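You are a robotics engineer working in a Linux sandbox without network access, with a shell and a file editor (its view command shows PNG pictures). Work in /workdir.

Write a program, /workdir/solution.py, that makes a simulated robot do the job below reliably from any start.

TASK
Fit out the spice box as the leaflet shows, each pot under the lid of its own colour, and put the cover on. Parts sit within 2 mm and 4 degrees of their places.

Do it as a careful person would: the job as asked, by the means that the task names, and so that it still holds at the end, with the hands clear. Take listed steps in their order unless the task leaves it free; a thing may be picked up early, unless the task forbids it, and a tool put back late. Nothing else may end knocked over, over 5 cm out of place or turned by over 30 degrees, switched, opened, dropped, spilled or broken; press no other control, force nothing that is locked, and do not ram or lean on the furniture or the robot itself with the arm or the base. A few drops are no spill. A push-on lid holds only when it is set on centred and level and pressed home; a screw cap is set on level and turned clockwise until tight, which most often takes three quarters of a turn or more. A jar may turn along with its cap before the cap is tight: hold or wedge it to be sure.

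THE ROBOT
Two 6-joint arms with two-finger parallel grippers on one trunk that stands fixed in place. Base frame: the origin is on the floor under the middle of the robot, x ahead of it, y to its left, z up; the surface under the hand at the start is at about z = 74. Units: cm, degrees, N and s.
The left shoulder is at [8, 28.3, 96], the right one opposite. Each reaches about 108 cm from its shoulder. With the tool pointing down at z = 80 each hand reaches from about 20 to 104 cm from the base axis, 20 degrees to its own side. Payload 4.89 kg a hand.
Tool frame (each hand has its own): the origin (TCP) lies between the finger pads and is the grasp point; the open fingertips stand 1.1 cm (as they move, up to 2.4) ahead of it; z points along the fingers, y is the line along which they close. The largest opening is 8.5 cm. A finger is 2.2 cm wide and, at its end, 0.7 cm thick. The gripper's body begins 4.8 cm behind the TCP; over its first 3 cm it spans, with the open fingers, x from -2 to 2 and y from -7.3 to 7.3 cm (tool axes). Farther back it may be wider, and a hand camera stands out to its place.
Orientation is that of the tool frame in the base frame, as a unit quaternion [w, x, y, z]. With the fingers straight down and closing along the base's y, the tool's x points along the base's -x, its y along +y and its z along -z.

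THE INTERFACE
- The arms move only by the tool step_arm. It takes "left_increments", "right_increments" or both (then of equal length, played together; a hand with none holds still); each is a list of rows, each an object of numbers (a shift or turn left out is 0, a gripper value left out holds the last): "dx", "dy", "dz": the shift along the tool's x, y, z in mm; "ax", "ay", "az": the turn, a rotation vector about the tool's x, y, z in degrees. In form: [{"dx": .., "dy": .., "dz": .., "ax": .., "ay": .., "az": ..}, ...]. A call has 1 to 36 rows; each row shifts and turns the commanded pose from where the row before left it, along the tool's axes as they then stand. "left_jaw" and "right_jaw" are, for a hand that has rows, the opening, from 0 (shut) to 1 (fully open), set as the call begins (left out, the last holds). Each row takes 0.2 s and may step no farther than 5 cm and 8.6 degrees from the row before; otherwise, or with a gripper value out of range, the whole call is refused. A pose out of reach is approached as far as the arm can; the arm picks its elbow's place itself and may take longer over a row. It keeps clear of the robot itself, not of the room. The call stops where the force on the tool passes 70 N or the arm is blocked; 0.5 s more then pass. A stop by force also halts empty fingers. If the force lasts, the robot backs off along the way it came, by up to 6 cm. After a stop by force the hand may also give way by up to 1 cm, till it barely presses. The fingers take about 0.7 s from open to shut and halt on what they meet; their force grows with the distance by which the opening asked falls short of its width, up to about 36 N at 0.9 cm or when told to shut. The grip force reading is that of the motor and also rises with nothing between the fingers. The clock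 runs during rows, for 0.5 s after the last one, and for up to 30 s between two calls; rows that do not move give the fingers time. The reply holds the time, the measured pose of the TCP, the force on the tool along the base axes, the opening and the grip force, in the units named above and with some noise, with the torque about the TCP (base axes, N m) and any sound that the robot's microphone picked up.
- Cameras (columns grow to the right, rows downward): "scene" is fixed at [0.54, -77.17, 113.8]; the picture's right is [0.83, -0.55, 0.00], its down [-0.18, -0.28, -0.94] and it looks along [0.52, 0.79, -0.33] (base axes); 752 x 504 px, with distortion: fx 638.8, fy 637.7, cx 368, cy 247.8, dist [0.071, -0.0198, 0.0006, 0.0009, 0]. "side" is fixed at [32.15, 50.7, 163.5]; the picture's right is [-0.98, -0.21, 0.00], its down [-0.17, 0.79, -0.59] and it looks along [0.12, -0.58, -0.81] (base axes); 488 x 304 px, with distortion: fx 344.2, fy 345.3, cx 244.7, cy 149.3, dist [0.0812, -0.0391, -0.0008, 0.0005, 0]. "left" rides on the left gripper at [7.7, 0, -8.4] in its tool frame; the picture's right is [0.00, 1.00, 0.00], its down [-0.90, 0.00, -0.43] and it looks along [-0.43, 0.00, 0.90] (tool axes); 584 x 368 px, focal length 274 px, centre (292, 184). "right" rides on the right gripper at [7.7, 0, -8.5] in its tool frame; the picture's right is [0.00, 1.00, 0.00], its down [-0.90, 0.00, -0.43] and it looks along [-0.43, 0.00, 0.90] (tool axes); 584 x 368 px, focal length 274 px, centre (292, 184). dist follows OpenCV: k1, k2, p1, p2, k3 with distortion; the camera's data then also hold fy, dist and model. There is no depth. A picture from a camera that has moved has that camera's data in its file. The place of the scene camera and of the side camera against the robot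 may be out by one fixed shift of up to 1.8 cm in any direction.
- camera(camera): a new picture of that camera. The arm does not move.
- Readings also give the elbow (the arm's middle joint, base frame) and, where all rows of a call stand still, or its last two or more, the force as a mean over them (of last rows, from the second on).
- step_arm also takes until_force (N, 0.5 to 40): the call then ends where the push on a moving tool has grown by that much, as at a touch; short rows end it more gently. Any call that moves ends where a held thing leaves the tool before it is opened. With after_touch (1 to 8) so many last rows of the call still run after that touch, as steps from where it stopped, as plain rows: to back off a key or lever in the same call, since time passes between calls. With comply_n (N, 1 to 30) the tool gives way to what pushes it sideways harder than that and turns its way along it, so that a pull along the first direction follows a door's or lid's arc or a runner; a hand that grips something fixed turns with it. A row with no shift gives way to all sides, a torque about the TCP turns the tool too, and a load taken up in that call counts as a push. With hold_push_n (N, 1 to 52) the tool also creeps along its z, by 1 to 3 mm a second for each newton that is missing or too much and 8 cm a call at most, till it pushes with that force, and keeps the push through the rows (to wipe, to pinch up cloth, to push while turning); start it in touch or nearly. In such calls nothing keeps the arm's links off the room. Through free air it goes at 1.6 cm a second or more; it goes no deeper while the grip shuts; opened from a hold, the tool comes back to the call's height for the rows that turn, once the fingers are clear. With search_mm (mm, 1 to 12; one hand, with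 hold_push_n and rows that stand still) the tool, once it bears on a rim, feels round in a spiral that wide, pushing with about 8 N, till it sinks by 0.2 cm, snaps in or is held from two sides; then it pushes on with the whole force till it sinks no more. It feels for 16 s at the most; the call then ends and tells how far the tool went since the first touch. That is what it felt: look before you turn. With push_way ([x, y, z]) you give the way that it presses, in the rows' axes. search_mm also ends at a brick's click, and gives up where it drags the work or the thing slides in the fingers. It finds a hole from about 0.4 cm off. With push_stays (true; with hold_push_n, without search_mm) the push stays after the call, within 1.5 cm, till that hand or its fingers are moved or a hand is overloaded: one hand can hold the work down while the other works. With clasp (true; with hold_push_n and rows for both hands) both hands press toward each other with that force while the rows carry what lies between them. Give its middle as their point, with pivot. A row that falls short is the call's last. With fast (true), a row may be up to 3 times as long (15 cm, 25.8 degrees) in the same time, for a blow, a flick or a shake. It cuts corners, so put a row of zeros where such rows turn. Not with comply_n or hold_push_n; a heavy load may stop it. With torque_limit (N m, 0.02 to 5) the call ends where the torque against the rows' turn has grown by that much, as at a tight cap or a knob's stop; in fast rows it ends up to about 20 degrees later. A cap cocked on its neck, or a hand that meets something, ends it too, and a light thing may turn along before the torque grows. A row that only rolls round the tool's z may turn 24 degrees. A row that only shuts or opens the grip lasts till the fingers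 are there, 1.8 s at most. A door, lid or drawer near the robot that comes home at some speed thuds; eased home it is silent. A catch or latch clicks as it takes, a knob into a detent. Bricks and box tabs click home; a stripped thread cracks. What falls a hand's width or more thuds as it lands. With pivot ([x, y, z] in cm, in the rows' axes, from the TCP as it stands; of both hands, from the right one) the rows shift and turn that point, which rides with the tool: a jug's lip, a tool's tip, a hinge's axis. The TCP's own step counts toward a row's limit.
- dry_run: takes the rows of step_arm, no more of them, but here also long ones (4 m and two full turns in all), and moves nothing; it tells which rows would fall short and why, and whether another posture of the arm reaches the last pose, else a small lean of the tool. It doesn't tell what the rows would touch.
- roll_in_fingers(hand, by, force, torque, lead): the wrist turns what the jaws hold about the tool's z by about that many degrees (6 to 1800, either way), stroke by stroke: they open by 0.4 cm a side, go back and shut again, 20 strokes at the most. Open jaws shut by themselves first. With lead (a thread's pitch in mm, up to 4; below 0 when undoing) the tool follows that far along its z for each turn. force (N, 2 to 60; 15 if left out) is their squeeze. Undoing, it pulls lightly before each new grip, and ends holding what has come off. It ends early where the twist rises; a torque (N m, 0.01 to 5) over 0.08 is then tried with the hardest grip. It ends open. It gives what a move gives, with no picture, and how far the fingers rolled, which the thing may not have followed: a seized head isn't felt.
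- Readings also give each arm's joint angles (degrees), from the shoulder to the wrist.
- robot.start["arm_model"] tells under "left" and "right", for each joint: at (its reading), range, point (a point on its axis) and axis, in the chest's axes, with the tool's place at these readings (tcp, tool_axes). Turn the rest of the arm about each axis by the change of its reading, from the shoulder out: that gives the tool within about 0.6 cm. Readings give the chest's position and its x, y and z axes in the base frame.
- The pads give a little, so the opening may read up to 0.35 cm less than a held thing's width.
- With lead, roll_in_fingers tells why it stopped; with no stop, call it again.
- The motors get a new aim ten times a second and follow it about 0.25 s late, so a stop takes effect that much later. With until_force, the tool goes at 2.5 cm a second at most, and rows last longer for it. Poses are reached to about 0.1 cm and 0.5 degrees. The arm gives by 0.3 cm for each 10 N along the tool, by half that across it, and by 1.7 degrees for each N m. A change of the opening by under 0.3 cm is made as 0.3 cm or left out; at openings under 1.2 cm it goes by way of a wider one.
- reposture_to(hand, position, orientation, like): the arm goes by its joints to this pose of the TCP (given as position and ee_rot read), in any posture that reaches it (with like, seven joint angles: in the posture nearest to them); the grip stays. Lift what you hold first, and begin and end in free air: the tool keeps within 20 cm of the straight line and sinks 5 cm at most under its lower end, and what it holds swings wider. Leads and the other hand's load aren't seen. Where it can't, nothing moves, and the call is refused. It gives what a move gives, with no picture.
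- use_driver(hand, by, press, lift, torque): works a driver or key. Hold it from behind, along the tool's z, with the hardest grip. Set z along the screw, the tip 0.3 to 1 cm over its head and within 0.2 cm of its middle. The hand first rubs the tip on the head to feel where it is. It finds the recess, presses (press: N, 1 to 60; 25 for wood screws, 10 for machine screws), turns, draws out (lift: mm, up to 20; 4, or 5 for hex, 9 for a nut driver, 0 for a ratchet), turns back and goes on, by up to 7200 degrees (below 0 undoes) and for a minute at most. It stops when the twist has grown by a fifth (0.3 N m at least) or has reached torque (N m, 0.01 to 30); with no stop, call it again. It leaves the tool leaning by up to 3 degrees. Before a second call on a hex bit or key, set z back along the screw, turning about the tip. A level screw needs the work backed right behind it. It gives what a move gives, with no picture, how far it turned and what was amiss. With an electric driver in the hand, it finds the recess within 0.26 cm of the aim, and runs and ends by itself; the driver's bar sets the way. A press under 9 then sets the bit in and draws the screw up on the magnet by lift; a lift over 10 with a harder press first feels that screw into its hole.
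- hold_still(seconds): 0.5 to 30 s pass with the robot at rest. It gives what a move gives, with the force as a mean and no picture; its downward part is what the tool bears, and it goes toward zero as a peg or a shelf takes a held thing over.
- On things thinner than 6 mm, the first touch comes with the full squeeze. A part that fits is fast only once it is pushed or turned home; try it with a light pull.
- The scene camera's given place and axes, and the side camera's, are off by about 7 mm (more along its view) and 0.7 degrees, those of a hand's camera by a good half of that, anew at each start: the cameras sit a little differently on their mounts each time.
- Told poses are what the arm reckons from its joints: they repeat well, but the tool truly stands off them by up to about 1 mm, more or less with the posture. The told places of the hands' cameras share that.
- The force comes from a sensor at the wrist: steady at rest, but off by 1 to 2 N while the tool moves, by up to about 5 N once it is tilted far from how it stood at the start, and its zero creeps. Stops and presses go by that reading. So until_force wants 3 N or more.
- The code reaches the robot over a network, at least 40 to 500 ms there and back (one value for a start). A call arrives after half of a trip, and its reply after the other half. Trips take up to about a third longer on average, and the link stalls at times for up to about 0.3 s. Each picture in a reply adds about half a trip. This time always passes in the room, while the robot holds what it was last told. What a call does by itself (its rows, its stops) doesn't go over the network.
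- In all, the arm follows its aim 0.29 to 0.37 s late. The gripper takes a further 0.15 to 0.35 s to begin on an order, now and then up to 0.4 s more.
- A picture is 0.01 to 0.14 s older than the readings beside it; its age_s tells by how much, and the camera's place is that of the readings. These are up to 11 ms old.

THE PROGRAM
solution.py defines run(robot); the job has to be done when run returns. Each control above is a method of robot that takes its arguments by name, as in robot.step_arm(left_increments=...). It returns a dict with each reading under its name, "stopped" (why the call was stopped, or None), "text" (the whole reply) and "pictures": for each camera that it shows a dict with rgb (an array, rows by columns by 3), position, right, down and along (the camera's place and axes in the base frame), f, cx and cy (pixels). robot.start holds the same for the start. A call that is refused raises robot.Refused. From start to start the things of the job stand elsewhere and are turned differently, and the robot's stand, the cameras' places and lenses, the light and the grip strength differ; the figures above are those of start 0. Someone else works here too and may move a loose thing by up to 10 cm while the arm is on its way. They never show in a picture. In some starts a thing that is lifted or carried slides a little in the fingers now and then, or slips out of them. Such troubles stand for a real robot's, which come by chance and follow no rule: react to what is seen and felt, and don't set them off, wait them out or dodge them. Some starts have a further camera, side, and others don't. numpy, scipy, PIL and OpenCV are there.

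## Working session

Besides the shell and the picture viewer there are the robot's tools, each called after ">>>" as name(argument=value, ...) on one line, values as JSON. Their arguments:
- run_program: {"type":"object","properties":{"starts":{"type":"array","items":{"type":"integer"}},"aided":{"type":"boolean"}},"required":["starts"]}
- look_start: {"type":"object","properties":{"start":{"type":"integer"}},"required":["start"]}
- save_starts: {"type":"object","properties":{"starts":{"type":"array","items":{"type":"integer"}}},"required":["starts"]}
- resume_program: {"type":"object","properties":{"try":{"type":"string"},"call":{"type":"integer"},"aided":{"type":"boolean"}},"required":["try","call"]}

Start 0 reads:
time_s: 0.0
left_position: [64.63, 37.11, 99.09]
left_ee_rot: [0.002, -0.003, 1.0, -0.001]
left_wrist_force: [0.0, 0.0, 0.0]
left_torque: [0.0, 0.0, 0.0]
left_width: 8.52
left_gripper_force: 0.0
left_joint angles: [-8.5, 14.4, 0.0, 96.5, 111.0, 89.8, -8.1]
left_elbow: [16.5, 42.9, 137.19]
right_position: [52.77, -18.89, 109.12]
right_ee_rot: [0.0, 0.0, 1.0, 0.0]
right_wrist_force: [0.0, 0.0, 0.0]
right_torque: [0.0, 0.0, 0.0]
right_width: 8.52
right_gripper_force: 0.1
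right_joint angles: [11.4, 2.1, 0.0, 95.5, 97.6, 90.0, 11.4]
right_elbow: [7.4, -41.01, 138.51]
chest position: [0.01, 0.01, 96.01]
chest axes: [[1.0, 0.0, 0.0], [0.0, 1.0, 0.0], [0.0, 0.0, 1.0]]
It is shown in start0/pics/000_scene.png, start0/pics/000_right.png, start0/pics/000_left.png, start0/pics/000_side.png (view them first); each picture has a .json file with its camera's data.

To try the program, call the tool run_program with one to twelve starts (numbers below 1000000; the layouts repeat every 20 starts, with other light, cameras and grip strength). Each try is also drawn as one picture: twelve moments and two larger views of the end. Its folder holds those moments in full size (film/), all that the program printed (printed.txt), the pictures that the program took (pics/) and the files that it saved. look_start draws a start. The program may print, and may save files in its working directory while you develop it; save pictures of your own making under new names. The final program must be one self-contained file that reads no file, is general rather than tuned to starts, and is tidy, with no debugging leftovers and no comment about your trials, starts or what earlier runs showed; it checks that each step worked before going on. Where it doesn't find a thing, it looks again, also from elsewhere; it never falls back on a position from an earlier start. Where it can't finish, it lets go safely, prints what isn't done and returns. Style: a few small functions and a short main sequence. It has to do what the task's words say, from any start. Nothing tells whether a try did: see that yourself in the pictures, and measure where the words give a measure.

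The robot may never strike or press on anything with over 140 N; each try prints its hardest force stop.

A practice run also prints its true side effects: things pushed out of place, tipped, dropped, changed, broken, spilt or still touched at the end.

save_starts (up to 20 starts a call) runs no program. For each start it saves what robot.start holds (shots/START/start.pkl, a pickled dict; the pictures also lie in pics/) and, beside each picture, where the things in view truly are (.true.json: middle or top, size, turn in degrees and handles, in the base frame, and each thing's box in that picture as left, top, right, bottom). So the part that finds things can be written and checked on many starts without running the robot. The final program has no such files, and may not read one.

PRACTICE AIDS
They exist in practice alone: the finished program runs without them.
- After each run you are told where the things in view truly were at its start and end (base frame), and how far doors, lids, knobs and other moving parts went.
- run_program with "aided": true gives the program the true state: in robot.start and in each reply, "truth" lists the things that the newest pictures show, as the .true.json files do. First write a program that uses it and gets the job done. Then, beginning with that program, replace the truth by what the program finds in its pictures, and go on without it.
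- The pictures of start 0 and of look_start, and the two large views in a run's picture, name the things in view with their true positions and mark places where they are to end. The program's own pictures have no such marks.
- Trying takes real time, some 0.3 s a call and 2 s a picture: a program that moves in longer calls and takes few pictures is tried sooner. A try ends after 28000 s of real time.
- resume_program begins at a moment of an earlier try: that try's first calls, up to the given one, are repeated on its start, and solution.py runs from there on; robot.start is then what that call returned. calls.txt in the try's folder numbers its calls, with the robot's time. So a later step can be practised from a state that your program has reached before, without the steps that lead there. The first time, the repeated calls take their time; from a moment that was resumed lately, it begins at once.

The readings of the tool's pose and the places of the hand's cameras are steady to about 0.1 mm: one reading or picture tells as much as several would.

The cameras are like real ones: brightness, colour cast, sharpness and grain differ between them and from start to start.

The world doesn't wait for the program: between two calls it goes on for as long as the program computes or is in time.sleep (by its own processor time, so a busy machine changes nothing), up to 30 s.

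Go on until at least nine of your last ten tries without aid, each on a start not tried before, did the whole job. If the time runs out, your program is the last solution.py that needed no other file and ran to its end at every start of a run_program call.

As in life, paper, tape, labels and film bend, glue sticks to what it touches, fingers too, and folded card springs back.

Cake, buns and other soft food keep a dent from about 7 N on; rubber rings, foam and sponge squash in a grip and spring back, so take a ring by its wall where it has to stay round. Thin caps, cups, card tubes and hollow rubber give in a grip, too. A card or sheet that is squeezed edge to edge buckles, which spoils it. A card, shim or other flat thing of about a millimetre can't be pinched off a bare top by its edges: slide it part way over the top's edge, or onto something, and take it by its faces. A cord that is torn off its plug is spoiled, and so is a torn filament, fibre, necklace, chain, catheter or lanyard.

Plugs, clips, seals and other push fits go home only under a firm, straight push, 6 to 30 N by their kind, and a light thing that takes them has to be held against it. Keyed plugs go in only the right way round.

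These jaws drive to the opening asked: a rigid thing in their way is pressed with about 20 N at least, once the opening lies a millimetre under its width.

```bash
cd /workdir; ls -laR . | head -50; for f in start0/pics/*.json; do echo $f; cat $f; echo; done
```

```text
.:
total 16
drwxr-xr-x  4 agent agent 4096 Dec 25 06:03 .
drwxr-xr-x 22 root  root  4096 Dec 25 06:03 ..
drwxr-xr-x  2 agent agent 4096 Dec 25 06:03 pics
drwxr-xr-x  3 agent agent 4096 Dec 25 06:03 start0

./pics:
total 8
drwxr-xr-x 2 agent agent 4096 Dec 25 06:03 .
drwxr-xr-x 4 agent agent 4096 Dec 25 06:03 ..

./start0:
total 12
drwxr-xr-x 3 agent agent 4096 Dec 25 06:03 .
drwxr-xr-x 4 agent agent 4096 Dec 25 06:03 ..
drwxr-xr-x 2 agent agent 4096 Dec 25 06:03 pics

./start0/pics:
total 1360
drwxr-xr-x 2 agent agent   4096 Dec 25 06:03 .
drwxr-xr-x 3 agent agent   4096 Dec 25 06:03 ..
-rw-r--r-- 1 agent agent    190 Jan  1  1970 000_left.json
-rw-r--r-- 1 agent agent 247358 Jan  1  1970 000_left.png
-rw-r--r-- 1 agent agent    194 Jan  1  1970 000_right.json
-rw-r--r-- 1 agent agent 292222 Jan  1  1970 000_right.png
-rw-r--r-- 1 agent agent    272 Jan  1  1970 000_scene.json
-rw-r--r-- 1 agent agent 600911 Jan  1  1970 000_scene.png
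-rw-r--r-- 1 agent agent    274 Jan  1  1970 000_side.json
-rw-r--r-- 1 agent agent 221107 Jan  1  1970 000_side.png
start0/pics/000_left.json
{"position": [56.97, 37.2, 107.47], "right": [-0.0084, 1.0, -0.0015], "down": [0.9009, 0.0082, 0.434], "along": [0.4339, 0.0023, -0.901], "f": 274.4, "cx": 292.0, "cy": 184.0, "age_s": 0.05}
start0/pics/000_right.json
{"position": [45.15, -18.77, 117.71], "right": [-0.0015, 1.0, 0.0014], "down": [0.9025, 0.0008, 0.4305], "along": [0.4305, 0.0019, -0.9025], "f": 274.4, "cx": 292.0, "cy": 184.0, "age_s": 0.045}
start0/pics/000_scene.json
{"position": [0.54, -77.17, 113.8], "right": [0.8335, -0.5524, 0.0], "down": [-0.1834, -0.2767, -0.9433], "along": [0.5211, 0.7863, -0.3319], "f": 638.8, "cx": 368.0, "cy": 247.8, "fy": 637.7, "dist": [0.071, -0.0198, 0.0006, 0.0009, 0], "model": "radial", "age_s": 0.045}
start0/pics/000_side.json
{"position": [32.15, 50.7, 163.5], "right": [-0.9778, -0.2096, 0.0], "down": [-0.1689, 0.7879, -0.5922], "along": [0.1242, -0.5791, -0.8058], "f": 344.2, "cx": 244.7, "cy": 149.3, "fy": 345.3, "dist": [0.0812, -0.0391, -0.0008, 0.0005, 0], "model": "radial", "age_s": 0.022}
```

View /workdir/start0/pics/000_scene.png

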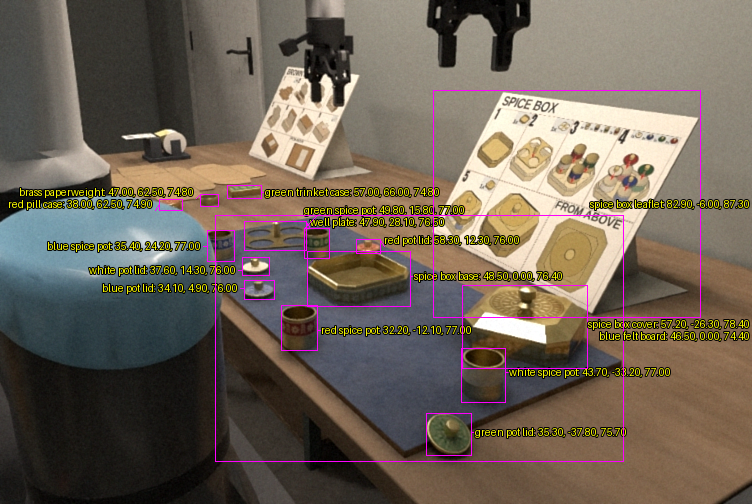

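View /workdir/start0/pics/000_right.png

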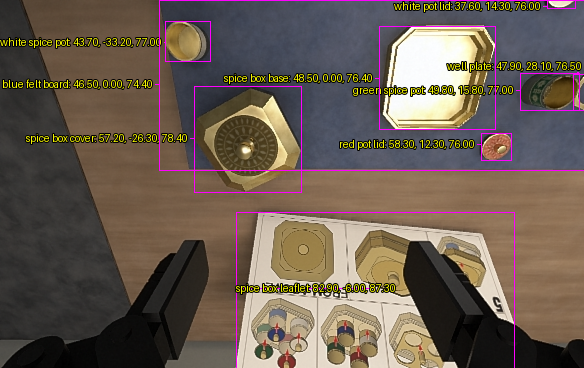

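View /workdir/start0/pics/000_left.png

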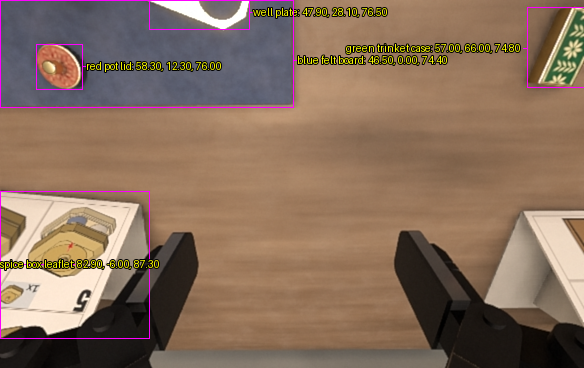

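View /workdir/start0/pics/000_side.png

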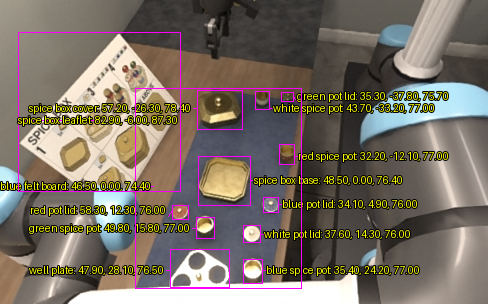

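>>> save_starts(starts=[0,1,2,3,4,5,6,7,8,9,10,11,12,13,14,15,16,17,18,19])

```text
shots/0: start.pkl, pics/000_scene.true.json, pics/000_right.true.json, pics/000_left.true.json, pics/000_side.true.json
shots/1: start.pkl, pics/000_scene.true.json, pics/000_right.true.json, pics/000_left.true.json, pics/000_side.true.json
shots/2: start.pkl, pics/000_scene.true.json, pics/000_right.true.json, pics/000_left.true.json, pics/000_side.true.json
shots/3: start.pkl, pics/000_scene.true.json, pics/000_right.true.json, pics/000_left.true.json, pics/000_side.true.json
shots/4: start.pkl, pics/000_scene.true.json, pics/000_right.true.json, pics/000_left.true.json, pics/000_side.true.json
shots/5: start.pkl, pics/000_scene.true.json, pics/000_right.true.json, pics/000_left.true.json, pics/000_side.true.json
shots/6: start.pkl, pics/000_scene.true.json, pics/000_right.true.json, pics/000_left.true.json, pics/000_side.true.json
shots/7: start.pkl, pics/000_scene.true.json, pics/000_right.true.json, pics/000_left.true.json, pics/000_side.true.json
shots/8: start.pkl, pics/000_scene.true.json, pics/000_right.true.json, pics/000_left.true.json, pics/000_side.true.json
shots/9: start.pkl, pics/000_scene.true.json, pics/000_right.true.json, pics/000_left.true.json, pics/000_side.true.json
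shots/10: start.pkl, pics/000_scene.true.json, pics/000_right.true.json, pics/000_left.true.json, pics/000_side.true.json
shots/11: start.pkl, pics/000_scene.true.json, pics/000_right.true.json, pics/000_left.true.json, pics/000_side.true.json
shots/12: start.pkl, pics/000_scene.true.json, pics/000_right.true.json, pics/000_left.true.json, pics/000_side.true.json
shots/13: start.pkl, pics/000_scene.true.json, pics/000_right.true.json, pics/000_left.true.json, pics/000_side.true.json
shots/14: start.pkl, pics/000_scene.true.json, pics/000_right.true.json, pics/000_left.true.json, pics/000_side.true.json
shots/15: start.pkl, pics/000_scene.true.json, pics/000_right.true.json, pics/000_left.true.json, pics/000_side.true.json
shots/16: start.pkl, pics/000_scene.true.json, pics/000_right.true.json, pics/000_left.true.json, pics/000_side.true.json
shots/17: start.pkl, pics/000_scene.true.json, pics/000_right.true.json, pics/000_left.true.json, pics/000_side.true.json
shots/18: start.pkl, pics/000_scene.true.json, pics/000_right.true.json, pics/000_left.true.json, pics/000_side.true.json
shots/19: start.pkl, pics/000_scene.true.json, pics/000_right.true.json, pics/000_left.true.json, pics/000_side.true.json
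```

```bash
cd /workdir; ls shots/0 shots/0/pics; cat shots/0/pics/000_scene.true.json; echo; python3 -c "
import pickle
d=pickle.load(open('shots/0/start.pkl','rb'))
for k,v in d.items():
    if k=='pictures':
        for c,p in v.items(): print(c,{a:(b if a!='rgb' else b.shape) for a,b in p.items()})
    else: print(k,repr(v))
"; nproc; free -g; python3 -c "import cv2,scipy,numpy,sys;print(cv2.__version__,scipy.__version__,numpy.__version__,sys.version)"; pip list 2>/dev/null
```

```text
shots/0:
pics
start.pkl

shots/0/pics:
000_left.json
000_left.png
000_left.true.json
000_right.json
000_right.png
000_right.true.json
000_scene.json
000_scene.png
000_scene.true.json
000_side.json
000_side.png
000_side.true.json
{"time_s": 0.0, "things": [{"name": "well plate", "centre": [47.9, 28.1, 76.5], "size": [11.9, 11.9, 3.3], "yaw": 160.0, "tilt": 0, "foot_top_z": [74.9, 78.2], "box": [244, 221, 306, 250]}, {"name": "red spice pot", "centre": [32.2, -12.1, 77.0], "size": [4.4, 4.4, 4.2], "yaw": 114.0, "tilt": 0, "foot_top_z": [74.9, 79.1], "box": [281, 305, 317, 350]}, {"name": "red pot lid", "centre": [58.3, 12.3, 76.0], "size": [4.4, 4.4, 2.2], "yaw": 66.0, "tilt": 0, "foot_top_z": [74.9, 77.1], "box": [356, 239, 380, 253]}, {"name": "green spice pot", "centre": [49.8, 15.8, 77.0], "size": [4.4, 4.4, 4.2], "yaw": 125.0, "tilt": 0, "foot_top_z": [74.9, 79.1], "box": [304, 228, 329, 258]}, {"name": "green pot lid", "centre": [35.3, -37.8, 75.7], "size": [4.4, 4.4, 2.2], "yaw": -21.0, "tilt": 25, "foot_top_z": [73.5, 78.0], "box": [426, 413, 471, 455]}, {"name": "blue spice pot", "centre": [35.4, 24.2, 77.0], "size": [4.4, 4.4, 4.2], "yaw": -95.0, "tilt": 0, "foot_top_z": [74.9, 79.1], "box": [207, 230, 234, 261]}, {"name": "blue pot lid", "centre": [34.1, 4.9, 76.0], "size":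 [4.4, 4.4, 2.2], "yaw": 162.0, "tilt": 0, "foot_top_z": [74.9, 77.1], "box": [244, 280, 274, 299]}, {"name": "white spice pot", "centre": [43.7, -33.2, 77.0], "size": [4.4, 4.4, 4.2], "yaw": 135.0, "tilt": 0, "foot_top_z": [74.9, 79.1], "box": [461, 348, 505, 402]}, {"name": "white pot lid", "centre": [37.6, 14.3, 76.0], "size": [4.4, 4.4, 2.2], "yaw": -46.0, "tilt": 0, "foot_top_z": [74.9, 77.1], "box": [242, 257, 269, 275]}, {"name": "spice box cover", "centre": [57.2, -26.3, 78.4], "size": [13.2, 13.2, 7.0], "yaw": -63.0, "tilt": 0, "foot_top_z": [74.9, 81.9], "box": [462, 285, 587, 368]}, {"name": "green trinket case", "centre": [57.0, 66.0, 74.8], "size": [4.0, 7.2, 1.7], "yaw": -96.0, "tilt": 0, "foot_top_z": [74.0, 75.7], "box": [227, 185, 261, 198]}, {"name": "spice box base", "centre": [48.5, 0.0, 76.4], "size": [13.2, 13.2, 3.0], "yaw": -90.0, "tilt": 0, "foot_top_z": [74.9, 77.9], "box": [307, 251, 410, 306]}, {"name": "brass paperweight", "centre": [47.0, 62.5, 74.8], "size": [4.4, 4.4, 1.7], "yaw": 100.0, "tilt": 0, "foot_top_z": [74.0, 75.7], "box": [200, 194, 218, 206]}, {"name": "blue felt board", "centre": [46.5, 0.0, 74.4], "size": [74.0, 32.0, 0.9], "yaw": -90.0, "tilt": 0, "foot_top_z": [74.0, 74.9], "box": [215, 215, 623, 461]}, {"name": "spice box leaflet", "centre": [82.9, -6.0, 87.3], "size": [42.0, 19.3, 26.5], "yaw": -96.0, "tilt": 0, "foot_top_z": [74.0, 100.5], "box": [433, 90, 700, 317]}, {"name": "red pill case", "centre": [38.0, 62.5, 74.9], "size": [4.8, 4.8, 1.8], "yaw": 90.0, "tilt": 0, "foot_top_z": [74.0, 75.8], "box": [159, 199, 182, 210]}]}
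stopped None
text 'time_s: 0.0\nleft_position: [64.63, 37.11, 99.09]\nleft_ee_rot: [0.002, -0.003, 1.0, -0.001]\nleft_wrist_force: [0.0, 0.0, 0.0]\nleft_torque: [0.0, 0.0, 0.0]\nleft_width: 8.52\nleft_gripper_force: 0.0\nleft_joint angles: [-8.5, 14.4, 0.0, 96.5, 111.0, 89.8, -8.1]\nleft_elbow: [16.5, 42.9, 137.19]\nright_position: [52.77, -18.89, 109.12]\nright_ee_rot: [0.0, 0.0, 1.0, 0.0]\nright_wrist_force: [0.0, 0.0, 0.0]\nright_torque: [0.0, 0.0, 0.0]\nright_width: 8.52\nright_gripper_force: 0.1\nright_joint angles: [11.4, 2.1, 0.0, 95.5, 97.6, 90.0, 11.4]\nright_elbow: [7.4, -41.01, 138.51]\nchest position: [0.01, 0.01, 96.01]\nchest axes: [[1.0, 0.0, 0.0], [0.0, 1.0, 0.0], [0.0, 0.0, 1.0]]'
time_s 0.0
left_position [64.63, 37.11, 99.09]
left_ee_rot [0.002, -0.003, 1.0, -0.001]
left_wrist_force [0.0, 0.0, 0.0]
left_torque [0.0, 0.0, 0.0]
left_width 8.52
left_gripper_force 0.0
left_joint angles [-8.5, 14.4, 0.0, 96.5, 111.0, 89.8, -8.1]
left_elbow [16.5, 42.9, 137.19]
right_position [52.77, -18.89, 109.12]
right_ee_rot [0.0, 0.0, 1.0, 0.0]
right_wrist_force [0.0, 0.0, 0.0]
right_torque [0.0, 0.0, 0.0]
right_width 8.52
right_gripper_force 0.1
right_joint angles [11.4, 2.1, 0.0, 95.5, 97.6, 90.0, 11.4]
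right_elbow [7.4, -41.01, 138.51]
chest position [0.01, 0.01, 96.01]
chest axes [[1.0, 0.0, 0.0], [0.0, 1.0, 0.0], [0.0, 0.0, 1.0]]
scene {'position': array([  0.54, -77.17, 113.8 ]), 'right': array([ 0.8335, -0.5524,  0.    ]), 'down': array([-0.1834, -0.2767, -0.9433]), 'along': array([ 0.5211,  0.7863, -0.3319]), 'f': 638.8, 'cx': 368.0, 'cy': 247.8, 'fy': 637.7, 'dist': array([ 0.071 , -0.0198,  0.0006,  0.0009,  0.    ]), 'model': 'radial', 'age_s': 0.045, 'rgb': (504, 752, 3)}
right {'position': array([ 45.15, -18.77, 117.71]), 'right': array([-0.0015,  1.    ,  0.0014]), 'down': array([9.025e-01, 8.000e-04, 4.305e-01]), 'along': array([ 0.4305,  0.0019, -0.9025]), 'f': 274.4, 'cx': 292.0, 'cy': 184.0, 'age_s': 0.045, 'rgb': (368, 584, 3)}
left {'position': array([ 56.97,  37.2 , 107.47]), 'right': array([-0.0084,  1.    , -0.0015]), 'down': array([0.9009, 0.0082, 0.434 ]), 'along': array([ 0.4339,  0.0023, -0.901 ]), 'f': 274.4, 'cx': 292.0, 'cy': 184.0, 'age_s': 0.05, 'rgb': (368, 584, 3)}
side {'position': array([ 32.15,  50.7 , 163.5 ]), 'right': array([-0.9778, -0.2096,  0.    ]), 'down': array([-0.1689,  0.7879, -0.5922]), 'along': array([ 0.1242, -0.5791, -0.8058]), 'f': 344.2, 'cx': 244.7, 'cy': 149.3, 'fy': 345.3, 'dist': array([ 0.0812, -0.0391, -0.0008,  0.0005,  0.    ]), 'model': 'radial', 'age_s': 0.022, 'rgb': (304, 488, 3)}
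arm_model {'left': {'at': [-8.46, 14.35, 0.0, 96.45, 111.02, 89.84, -8.07], 'range': [[-170.0, 170.0], [-95.0, 112.0], [0.0, 0.0], [2.0, 164.0], [-66.0, 273.0], [-170.0, 170.0], [-175.0, 175.0]], 'point': [[6.0, 42.0, 0.0], [8.03, 28.35, 0.0], [8.03, 28.35, 0.0], [16.52, 42.86, 41.17], [52.77, 48.25, 27.25], [54.64, 35.69, 27.25], [64.57, 37.14, 17.29]], 'axis': [[0.0, 0.0, -1.0], [-0.1472, 0.9891, 0.0], [0.0, 0.0, 0.0], [-0.1472, 0.9891, 0.0], [0.1472, -0.9891, 0.0], [0.9891, 0.1472, 0.0038], [-0.0042, 0.0023, 1.0]], 'slides': [False, False, False, False, False, False, False], 'tcp': [64.63, 37.1, 3.08], 'tool_axes': [[-1.0, -0.0068, -0.0042], [-0.0068, 1.0, -0.0023], [0.0042, -0.0023, -1.0]]}, 'right': {'at': [11.39, 2.07, 0.0, 95.48, 97.58, 89.98, 11.39], 'range': [[-170.0, 170.0], [-95.0, 112.0], [0.0, 0.0], [2.0, 164.0], [-66.0, 273.0], [-170.0, 170.0], [-175.0, 175.0]], 'point': [[6.0, -42.0, 0.0], [3.27, -28.47, 0.0], [3.27, -28.47, 0.0], [7.37, -41.01, 42.47], [45.46, -33.34, 37.32], [42.96, -20.89, 37.32], [52.76, -18.91, 27.32]], 'axis': [[0.0, 0.0, 1.0], [-0.1975, 0.9803, 0.0], [0.0, 0.0, 0.0], [-0.1975, 0.9803, 0.0], [0.1975, -0.9803, 0.0], [-0.9803, -0.1975, -0.0005], [0.0004, 0.0005, -1.0]], 'slides': [False, False, False, False, False, False, False], 'tcp': [52.77, -18.9, 13.12], 'tool_axes': [[-1.0, 0.0001, -0.0004], [0.0001, 1.0, 0.0005], [0.0004, 0.0005, -1.0]]}}
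2
               total        used        free      shared  buff/cache   available
Mem:               3           0           3           0           0           3
Swap:              0           0           0
4.12.0 1.16.1 2.3.5 3.13.15 (main, Aug  5 2026, 12:25:43) [GCC 15.3.0]
```

```bash
cd /workdir; cat > summ.py <<'E'
import json,glob,pickle
for s in range(20):
    th={}
    for f in glob.glob(f'shots/{s}/pics/*.true.json'):
        for t in json.load(open(f))['things']: th[t['name']]=t
    d=pickle.load(open(f'shots/{s}/start.pkl','rb'))
    print('==',s,d['left_position'],d['right_position'],d['chest position'],list(d['pictures']),[p['rgb'].shape for p in d['pictures'].values()], d['pictures']['left']['f'])
    for n in sorted(th):
        t=th[n]; print('  ',n,t['centre'],t['size'],t['yaw'],t['tilt'],t['foot_top_z'])
E
python3 summ.py | head -220
```

```text
== 0 [64.63, 37.11, 99.09] [52.77, -18.89, 109.12] [0.01, 0.01, 96.01] ['scene', 'right', 'left', 'side'] [(504, 752, 3), (368, 584, 3), (368, 584, 3), (304, 488, 3)] 274.4
   blue felt board [46.5, 0.0, 74.4] [74.0, 32.0, 0.9] -90.0 0 [74.0, 74.9]
   blue pot lid [34.1, 4.9, 76.0] [4.4, 4.4, 2.2] 162.0 0 [74.9, 77.1]
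   blue spice pot [35.4, 24.2, 77.0] [4.4, 4.4, 4.2] -95.0 0 [74.9, 79.1]
   brass paperweight [47.0, 62.5, 74.8] [4.4, 4.4, 1.7] 100.0 0 [74.0, 75.7]
   green pot lid [35.3, -37.8, 75.7] [4.4, 4.4, 2.2] -21.0 25 [73.5, 78.0]
   green spice pot [49.8, 15.8, 77.0] [4.4, 4.4, 4.2] 125.0 0 [74.9, 79.1]
   green trinket case [57.0, 66.0, 74.8] [4.0, 7.2, 1.7] -96.0 0 [74.0, 75.7]
   red pill case [38.0, 62.5, 74.9] [4.8, 4.8, 1.8] 90.0 0 [74.0, 75.8]
   red pot lid [58.3, 12.3, 76.0] [4.4, 4.4, 2.2] 66.0 0 [74.9, 77.1]
   red spice pot [32.2, -12.1, 77.0] [4.4, 4.4, 4.2] 114.0 0 [74.9, 79.1]
   spice box base [48.5, 0.0, 76.4] [13.2, 13.2, 3.0] -90.0 0 [74.9, 77.9]
   spice box cover [57.2, -26.3, 78.4] [13.2, 13.2, 7.0] -63.0 0 [74.9, 81.9]
   spice box leaflet [82.9, -6.0, 87.3] [42.0, 19.3, 26.5] -96.0 0 [74.0, 100.5]
   well plate [47.9, 28.1, 76.5] [11.9, 11.9, 3.3] 160.0 0 [74.9, 78.2]
   white pot lid [37.6, 14.3, 76.0] [4.4, 4.4, 2.2] -46.0 0 [74.9, 77.1]
   white spice pot [43.7, -33.2, 77.0] [4.4, 4.4, 4.2] 135.0 0 [74.9, 79.1]
== 1 [57.94, 23.55, 101.85] [53.93, -15.32, 106.87] [0.01, -0.01, 96.0] ['scene', 'right', 'left', 'side'] [(504, 752, 3), (368, 584, 3), (368, 584, 3), (304, 488, 3)] 274.4
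   blue felt board [66.5, 0.0, 74.4] [74.0, 32.0, 0.9] -90.0 0 [74.0, 74.9]
   blue pot lid [57.1, -37.6, 75.8] [4.4, 4.4, 2.2] 11.0 29 [73.6, 78.1]
   blue spice pot [50.9, 16.1, 77.0] [4.4, 4.4, 4.2] -61.0 0 [74.9, 79.1]
   green pot lid [63.3, -25.2, 76.0] [4.4, 4.4, 2.2] -90.0 0 [74.9, 77.1]
   green spice pot [60.9, 16.1, 77.0] [4.4, 4.4, 4.2] 80.0 0 [74.9, 79.1]
   red pot lid [81.5, 28.5, 76.0] [4.4, 4.4, 2.2] -174.0 0 [74.9, 77.1]
   red spice pot [79.8, -14.2, 77.0] [4.4, 4.4, 4.2] 127.0 0 [74.9, 79.1]
   spice box base [68.5, 0.0, 76.4] [13.2, 13.2, 3.0] -90.0 0 [74.9, 77.9]
   spice box cover [77.1, -30.3, 78.4] [13.2, 13.2, 7.0] 28.0 0 [74.9, 81.9]
   well plate [68.6, 31.3, 76.5] [11.9, 11.9, 3.3] 142.0 0 [74.9, 78.2]
   white pot lid [55.1, 33.1, 76.0] [4.4, 4.4, 2.2] -133.0 0 [74.9, 77.1]
   white spice pot [56.2, -14.0, 77.0] [4.4, 4.4, 4.2] 64.0 0 [74.9, 79.1]
== 2 [62.66, 45.83, 105.02] [55.1, -10.27, 106.99] [-0.0, 0.0, 96.0] ['scene', 'right', 'left', 'side'] [(504, 752, 3), (368, 584, 3), (368, 584, 3), (304, 488, 3)] 274.4
   blue felt board [51.5, 5.0, 74.4] [74.0, 32.0, 0.9] -90.0 0 [74.0, 74.9]
   blue pot lid [43.1, -33.1, 75.7] [4.4, 4.4, 2.2] 2.0 21 [73.8, 77.5]
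   blue spice pot [42.3, 14.7, 77.0] [4.4, 4.4, 4.2] 46.0 0 [74.9, 79.1]
   brass paperweight [52.0, 67.5, 74.8] [4.4, 4.4, 1.7] 100.0 0 [74.0, 75.7]
   green pot lid [50.8, -21.2, 76.0] [4.4, 4.4, 2.2] -57.0 0 [74.9, 77.1]
   green spice pot [68.4, 1.6, 76.8] [4.4, 4.4, 4.2] 2.0 26 [73.9, 79.6]
   green trinket case [62.0, 71.0, 74.8] [4.0, 7.2, 1.7] -96.0 0 [74.0, 75.7]
   red pill case [43.0, 67.5, 74.9] [4.8, 4.8, 1.8] 90.0 0 [74.0, 75.8]
   red pot lid [58.9, 22.2, 76.0] [4.4, 4.4, 2.2] 148.0 0 [74.9, 77.1]
   red spice pot [38.6, -4.4, 77.0] [4.4, 4.4, 4.2] -109.0 0 [74.9, 79.1]
   spice box base [53.5, 5.0, 76.4] [13.2, 13.2, 3.0] -90.0 0 [74.9, 77.9]
   spice box cover [65.3, -28.5, 78.2] [13.2, 13.2, 7.0] -90.0 5 [73.9, 82.5]
   spice box leaflet [85.8, 7.5, 87.3] [42.0, 19.3, 26.5] -86.0 0 [74.0, 100.5]
   well plate [63.4, 35.7, 76.5] [11.9, 11.9, 3.3] -40.0 0 [74.9, 78.2]
   white pot lid [50.2, 34.5, 76.0] [4.4, 4.4, 2.2] 70.0 0 [74.9, 77.1]
   white spice pot [59.6, -11.3, 77.0] [4.4, 4.4, 4.2] -86.0 0 [74.9, 79.1]
== 3 [70.34, 32.03, 104.19] [52.27, -20.24, 103.04] [-0.0, -0.01, 96.0] ['scene', 'right', 'left', 'side'] [(504, 752, 3), (368, 584, 3), (368, 584, 3), (304, 488, 3)] 274.4
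   blue felt board [46.5, -5.0, 74.4] [74.0, 32.0, 0.9] -90.0 0 [74.0, 74.9]
   blue pot lid [33.8, -27.8, 76.0] [4.4, 4.4, 2.2] 137.0 0 [74.9, 77.1]
   blue spice pot [33.7, 32.9, 76.8] [4.4, 4.4, 4.2] 162.0 26 [73.7, 79.9]
   green pot lid [39.1, -38.8, 76.0] [4.4, 4.4, 2.2] -2.0 0 [74.9, 77.1]
   green spice pot [32.2, -4.1, 77.0] [4.4, 4.4, 4.2] 5.0 0 [74.9, 79.1]
   green trinket case [57.0, 61.0, 74.8] [4.0, 7.2, 1.7] -96.0 0 [74.0, 75.7]
   red pot lid [55.2, 16.5, 76.0] [4.4, 4.4, 2.2] -160.0 0 [74.9, 77.1]
   red spice pot [62.3, -1.9, 77.0] [4.4, 4.4, 4.2] -163.0 0 [74.9, 79.1]
   spice box base [48.5, -5.0, 76.4] [13.2, 13.2, 3.0] -90.0 0 [74.9, 77.9]
   spice box cover [55.5, -27.0, 78.4] [13.2, 13.2, 7.0] 36.0 0 [74.9, 81.9]
   spice box leaflet [79.7, -5.5, 87.3] [42.0, 19.3, 26.5] -81.0 0 [74.0, 100.5]
   well plate [55.1, 32.5, 76.5] [11.9, 11.9, 3.3] -138.0 7 [73.9, 79.1]
   white pot lid [40.8, 24.2, 76.0] [4.4, 4.4, 2.2] 175.0 0 [74.9, 77.1]
   white spice pot [32.5, -11.5, 77.0] [4.4, 4.4, 4.2] 107.0 0 [74.9, 79.1]
== 4 [52.17, 36.91, 103.07] [64.3, -20.88, 102.13] [-0.01, -0.02, 95.99] ['scene', 'right', 'left', 'side'] [(504, 752, 3), (368, 584, 3), (368, 584, 3), (304, 488, 3)] 274.4
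   blue felt board [51.5, 5.0, 74.4] [74.0, 32.0, 0.9] -90.0 0 [74.0, 74.9]
   blue pot lid [42.0, -1.1, 76.0] [4.4, 4.4, 2.2] -93.0 0 [74.9, 77.1]
   blue spice pot [48.2, 17.4, 77.0] [4.4, 4.4, 4.2] 68.0 0 [74.9, 79.1]
   brass paperweight [52.0, 67.5, 74.8] [4.4, 4.4, 1.7] 100.0 0 [74.0, 75.7]
   green pot lid [36.0, -25.7, 76.0] [4.4, 4.4, 2.2] -164.0 0 [74.9, 77.1]
   green spice pot [61.6, 16.6, 77.0] [4.4, 4.4, 4.2] -45.0 0 [74.9, 79.1]
   red pill case [43.0, 67.5, 74.9] [4.8, 4.8, 1.8] 90.0 0 [74.0, 75.8]
   red pot lid [40.5, 7.7, 76.0] [4.4, 4.4, 2.2] -135.0 0 [74.9, 77.1]
   red spice pot [61.4, -7.2, 77.0] [4.4, 4.4, 4.2] 113.0 0 [74.9, 79.1]
   spice box base [53.5, 5.0, 76.4] [13.2, 13.2, 3.0] -90.0 0 [74.9, 77.9]
   spice box cover [66.2, -26.2, 78.3] [13.2, 13.2, 7.0] -20.0 7 [74.0, 82.7]
   spice box leaflet [82.0, 16.9, 87.3] [42.0, 19.3, 26.5] -81.0 0 [74.0, 100.5]
   well plate [53.8, 36.4, 76.5] [11.9, 11.9, 3.3] 88.0 0 [74.9, 78.2]
   white pot lid [53.3, 24.9, 76.0] [4.4, 4.4, 2.2] -58.0 0 [74.9, 77.1]
   white spice pot [54.0, -8.7, 77.0] [4.4, 4.4, 4.2] -163.0 0 [74.9, 79.1]
== 5 [57.17, 22.9, 101.66] [59.25, -27.13, 103.67] [0.01, 0.0, 96.01] ['scene', 'right', 'left', 'side'] [(504, 752, 3), (368, 584, 3), (368, 584, 3), (304, 488, 3)] 274.4
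   blue felt board [46.5, -10.0, 74.4] [74.0, 32.0, 0.9] -90.0 0 [74.0, 74.9]
   blue pot lid [43.8, -34.7, 76.0] [4.4, 4.4, 2.2] -119.0 0 [74.9, 77.1]
   blue spice pot [59.8, -2.5, 77.0] [4.4, 4.4, 4.2] 27.0 0 [74.9, 79.1]
   brass paperweight [47.0, 52.5, 74.8] [4.4, 4.4, 1.7] 100.0 0 [74.0, 75.7]
   green pot lid [36.7, -20.3, 76.0] [4.4, 4.4, 2.2] -62.0 0 [74.9, 77.1]
   green spice pot [43.8, 28.8, 76.6] [4.4, 4.4, 4.2] -3.0 16 [73.9, 79.2]
   green trinket case [57.0, 56.0, 74.8] [4.0, 7.2, 1.7] -96.0 0 [74.0, 75.7]
   red pill case [38.0, 52.5, 74.9] [4.8, 4.8, 1.8] 90.0 0 [74.0, 75.8]
   red pot lid [31.5, -3.6, 76.0] [4.4, 4.4, 2.2] -30.0 0 [74.9, 77.1]
   red spice pot [42.4, 10.3, 77.0] [4.4, 4.4, 4.2] -34.0 0 [74.9, 79.1]
   spice box base [48.5, -10.0, 76.4] [13.2, 13.2, 3.0] -90.0 0 [74.9, 77.9]
   spice box cover [58.8, -30.5, 78.4] [13.2, 13.2, 7.0] -112.0 0 [74.9, 81.9]
   spice box leaflet [81.9, -7.1, 87.3] [42.0, 19.3, 26.5] -86.0 0 [74.0, 100.5]
   well plate [55.9, 17.0, 76.5] [11.9, 11.9, 3.3] -105.0 0 [74.9, 78.2]
   white pot lid [35.1, 25.1, 76.0] [4.4, 4.4, 2.2] -142.0 0 [74.9, 77.1]
   white spice pot [50.7, 5.1, 77.0] [4.4, 4.4, 4.2] -116.0 0 [74.9, 79.1]
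== 6 [57.53, 18.6, 105.72] [51.55, -22.02, 104.2] [0.01, -0.0, 95.99] ['scene', 'right', 'left', 'side'] [(504, 752, 3), (368, 584, 3), (368, 584, 3), (304, 488, 3)] 274.4
   blue felt board [71.5, -5.0, 74.4] [74.0, 32.0, 0.9] -90.0 0 [74.0, 74.9]
   blue pot lid [57.5, -33.7, 76.0] [4.4, 4.4, 2.2] 163.0 0 [74.9, 77.1]
   blue spice pot [56.6, -10.1, 77.0] [4.4, 4.4, 4.2] -156.0 0 [74.9, 79.1]
   green pot lid [79.8, -16.1, 76.0] [4.4, 4.4, 2.2] -111.0 0 [74.9, 77.1]
   green spice pot [65.2, 23.4, 77.0] [4.4, 4.4, 4.2] -92.0 0 [74.9, 79.1]
   red pot lid [57.5, 0.7, 76.0] [4.4, 4.4, 2.2] -124.0 0 [74.9, 77.1]
   red spice pot [64.7, -36.6, 77.0] [4.4, 4.4, 4.2] 37.0 0 [74.9, 79.1]
   spice box base [73.5, -5.0, 76.4] [13.2, 13.2, 3.0] -90.0 0 [74.9, 77.9]
   spice box cover [83.4, -36.2, 78.4] [13.2, 13.2, 7.0] 86.0 6 [73.9, 82.9]
   well plate [77.1, 24.9, 76.5] [11.9, 11.9, 3.3] -170.0 0 [74.9, 78.2]
   white pot lid [59.9, 34.3, 75.1] [4.4, 4.4, 2.2] 150.0 0 [74.0, 76.2]
   white spice pot [81.9, 9.0, 77.0] [4.4, 4.4, 4.2] -148.0 0 [74.9, 79.1]
== 7 [69.04, 36.22, 99.06] [61.87, -24.17, 103.67] [-0.0, 0.01, 96.01] ['scene', 'right', 'left', 'side'] [(504, 752, 3), (368, 584, 3), (368, 584, 3), (304, 488, 3)] 274.4
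   blue felt board [76.5, 0.0, 74.4] [74.0, 32.0, 0.9] -90.0 0 [74.0, 74.9]
   blue pot lid [59.9, -19.9, 75.8] [4.4, 4.4, 2.2] 62.0 29 [73.4, 78.3]
   blue spice pot [61.1, -5.0, 77.0] [4.4, 4.4, 4.2] 56.0 0 [74.9, 79.1]
   brass paperweight [77.0, 62.5, 74.8] [4.4, 4.4, 1.7] 100.0 0 [74.0, 75.7]Traceback (most recent call last):
  File "/workdir/summ.py", line 9, in <module>
    t=th[n]; print('  ',n,t['centre'],t['size'],t['yaw'],t['tilt'],t['foot_top_z'])
                                      ~^^^^^^^^
KeyError: 'size'
```

```bash
cd /workdir; python3 -c "
import cv2,numpy as np
ims=[cv2.imread(f'shots/{s}/pics/000_scene.png') for s in range(20)]
print([i.shape for i in ims])
ims=[cv2.resize(i,(640,430)) for i in ims]
for k in range(0,20,6):
    g=ims[k:k+6]
    while len(g)<6: g.append(np.zeros_like(ims[0]))
    cv2.imwrite(f'pics/scenes{k}.png',np.vstack([np.hstack(g[:3]),np.hstack(g[3:])]))
i=cv2.imread('shots/0/pics/000_scene.png')
cv2.imwrite('pics/leaf0.png',cv2.resize(i[80:330,420:720],None,fx=4,fy=4,interpolation=cv2.INTER_CUBIC))
"
```

```text
[(504, 752, 3), (504, 752, 3), (504, 752, 3), (504, 752, 3), (504, 752, 3), (504, 752, 3), (504, 752, 3), (504, 752, 3), (504, 752, 3), (504, 752, 3), (504, 752, 3), (504, 752, 3), (504, 752, 3), (504, 752, 3), (504, 752, 3), (504, 752, 3), (504, 752, 3), (504, 752, 3), (504, 752, 3), (504, 752, 3)]
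```

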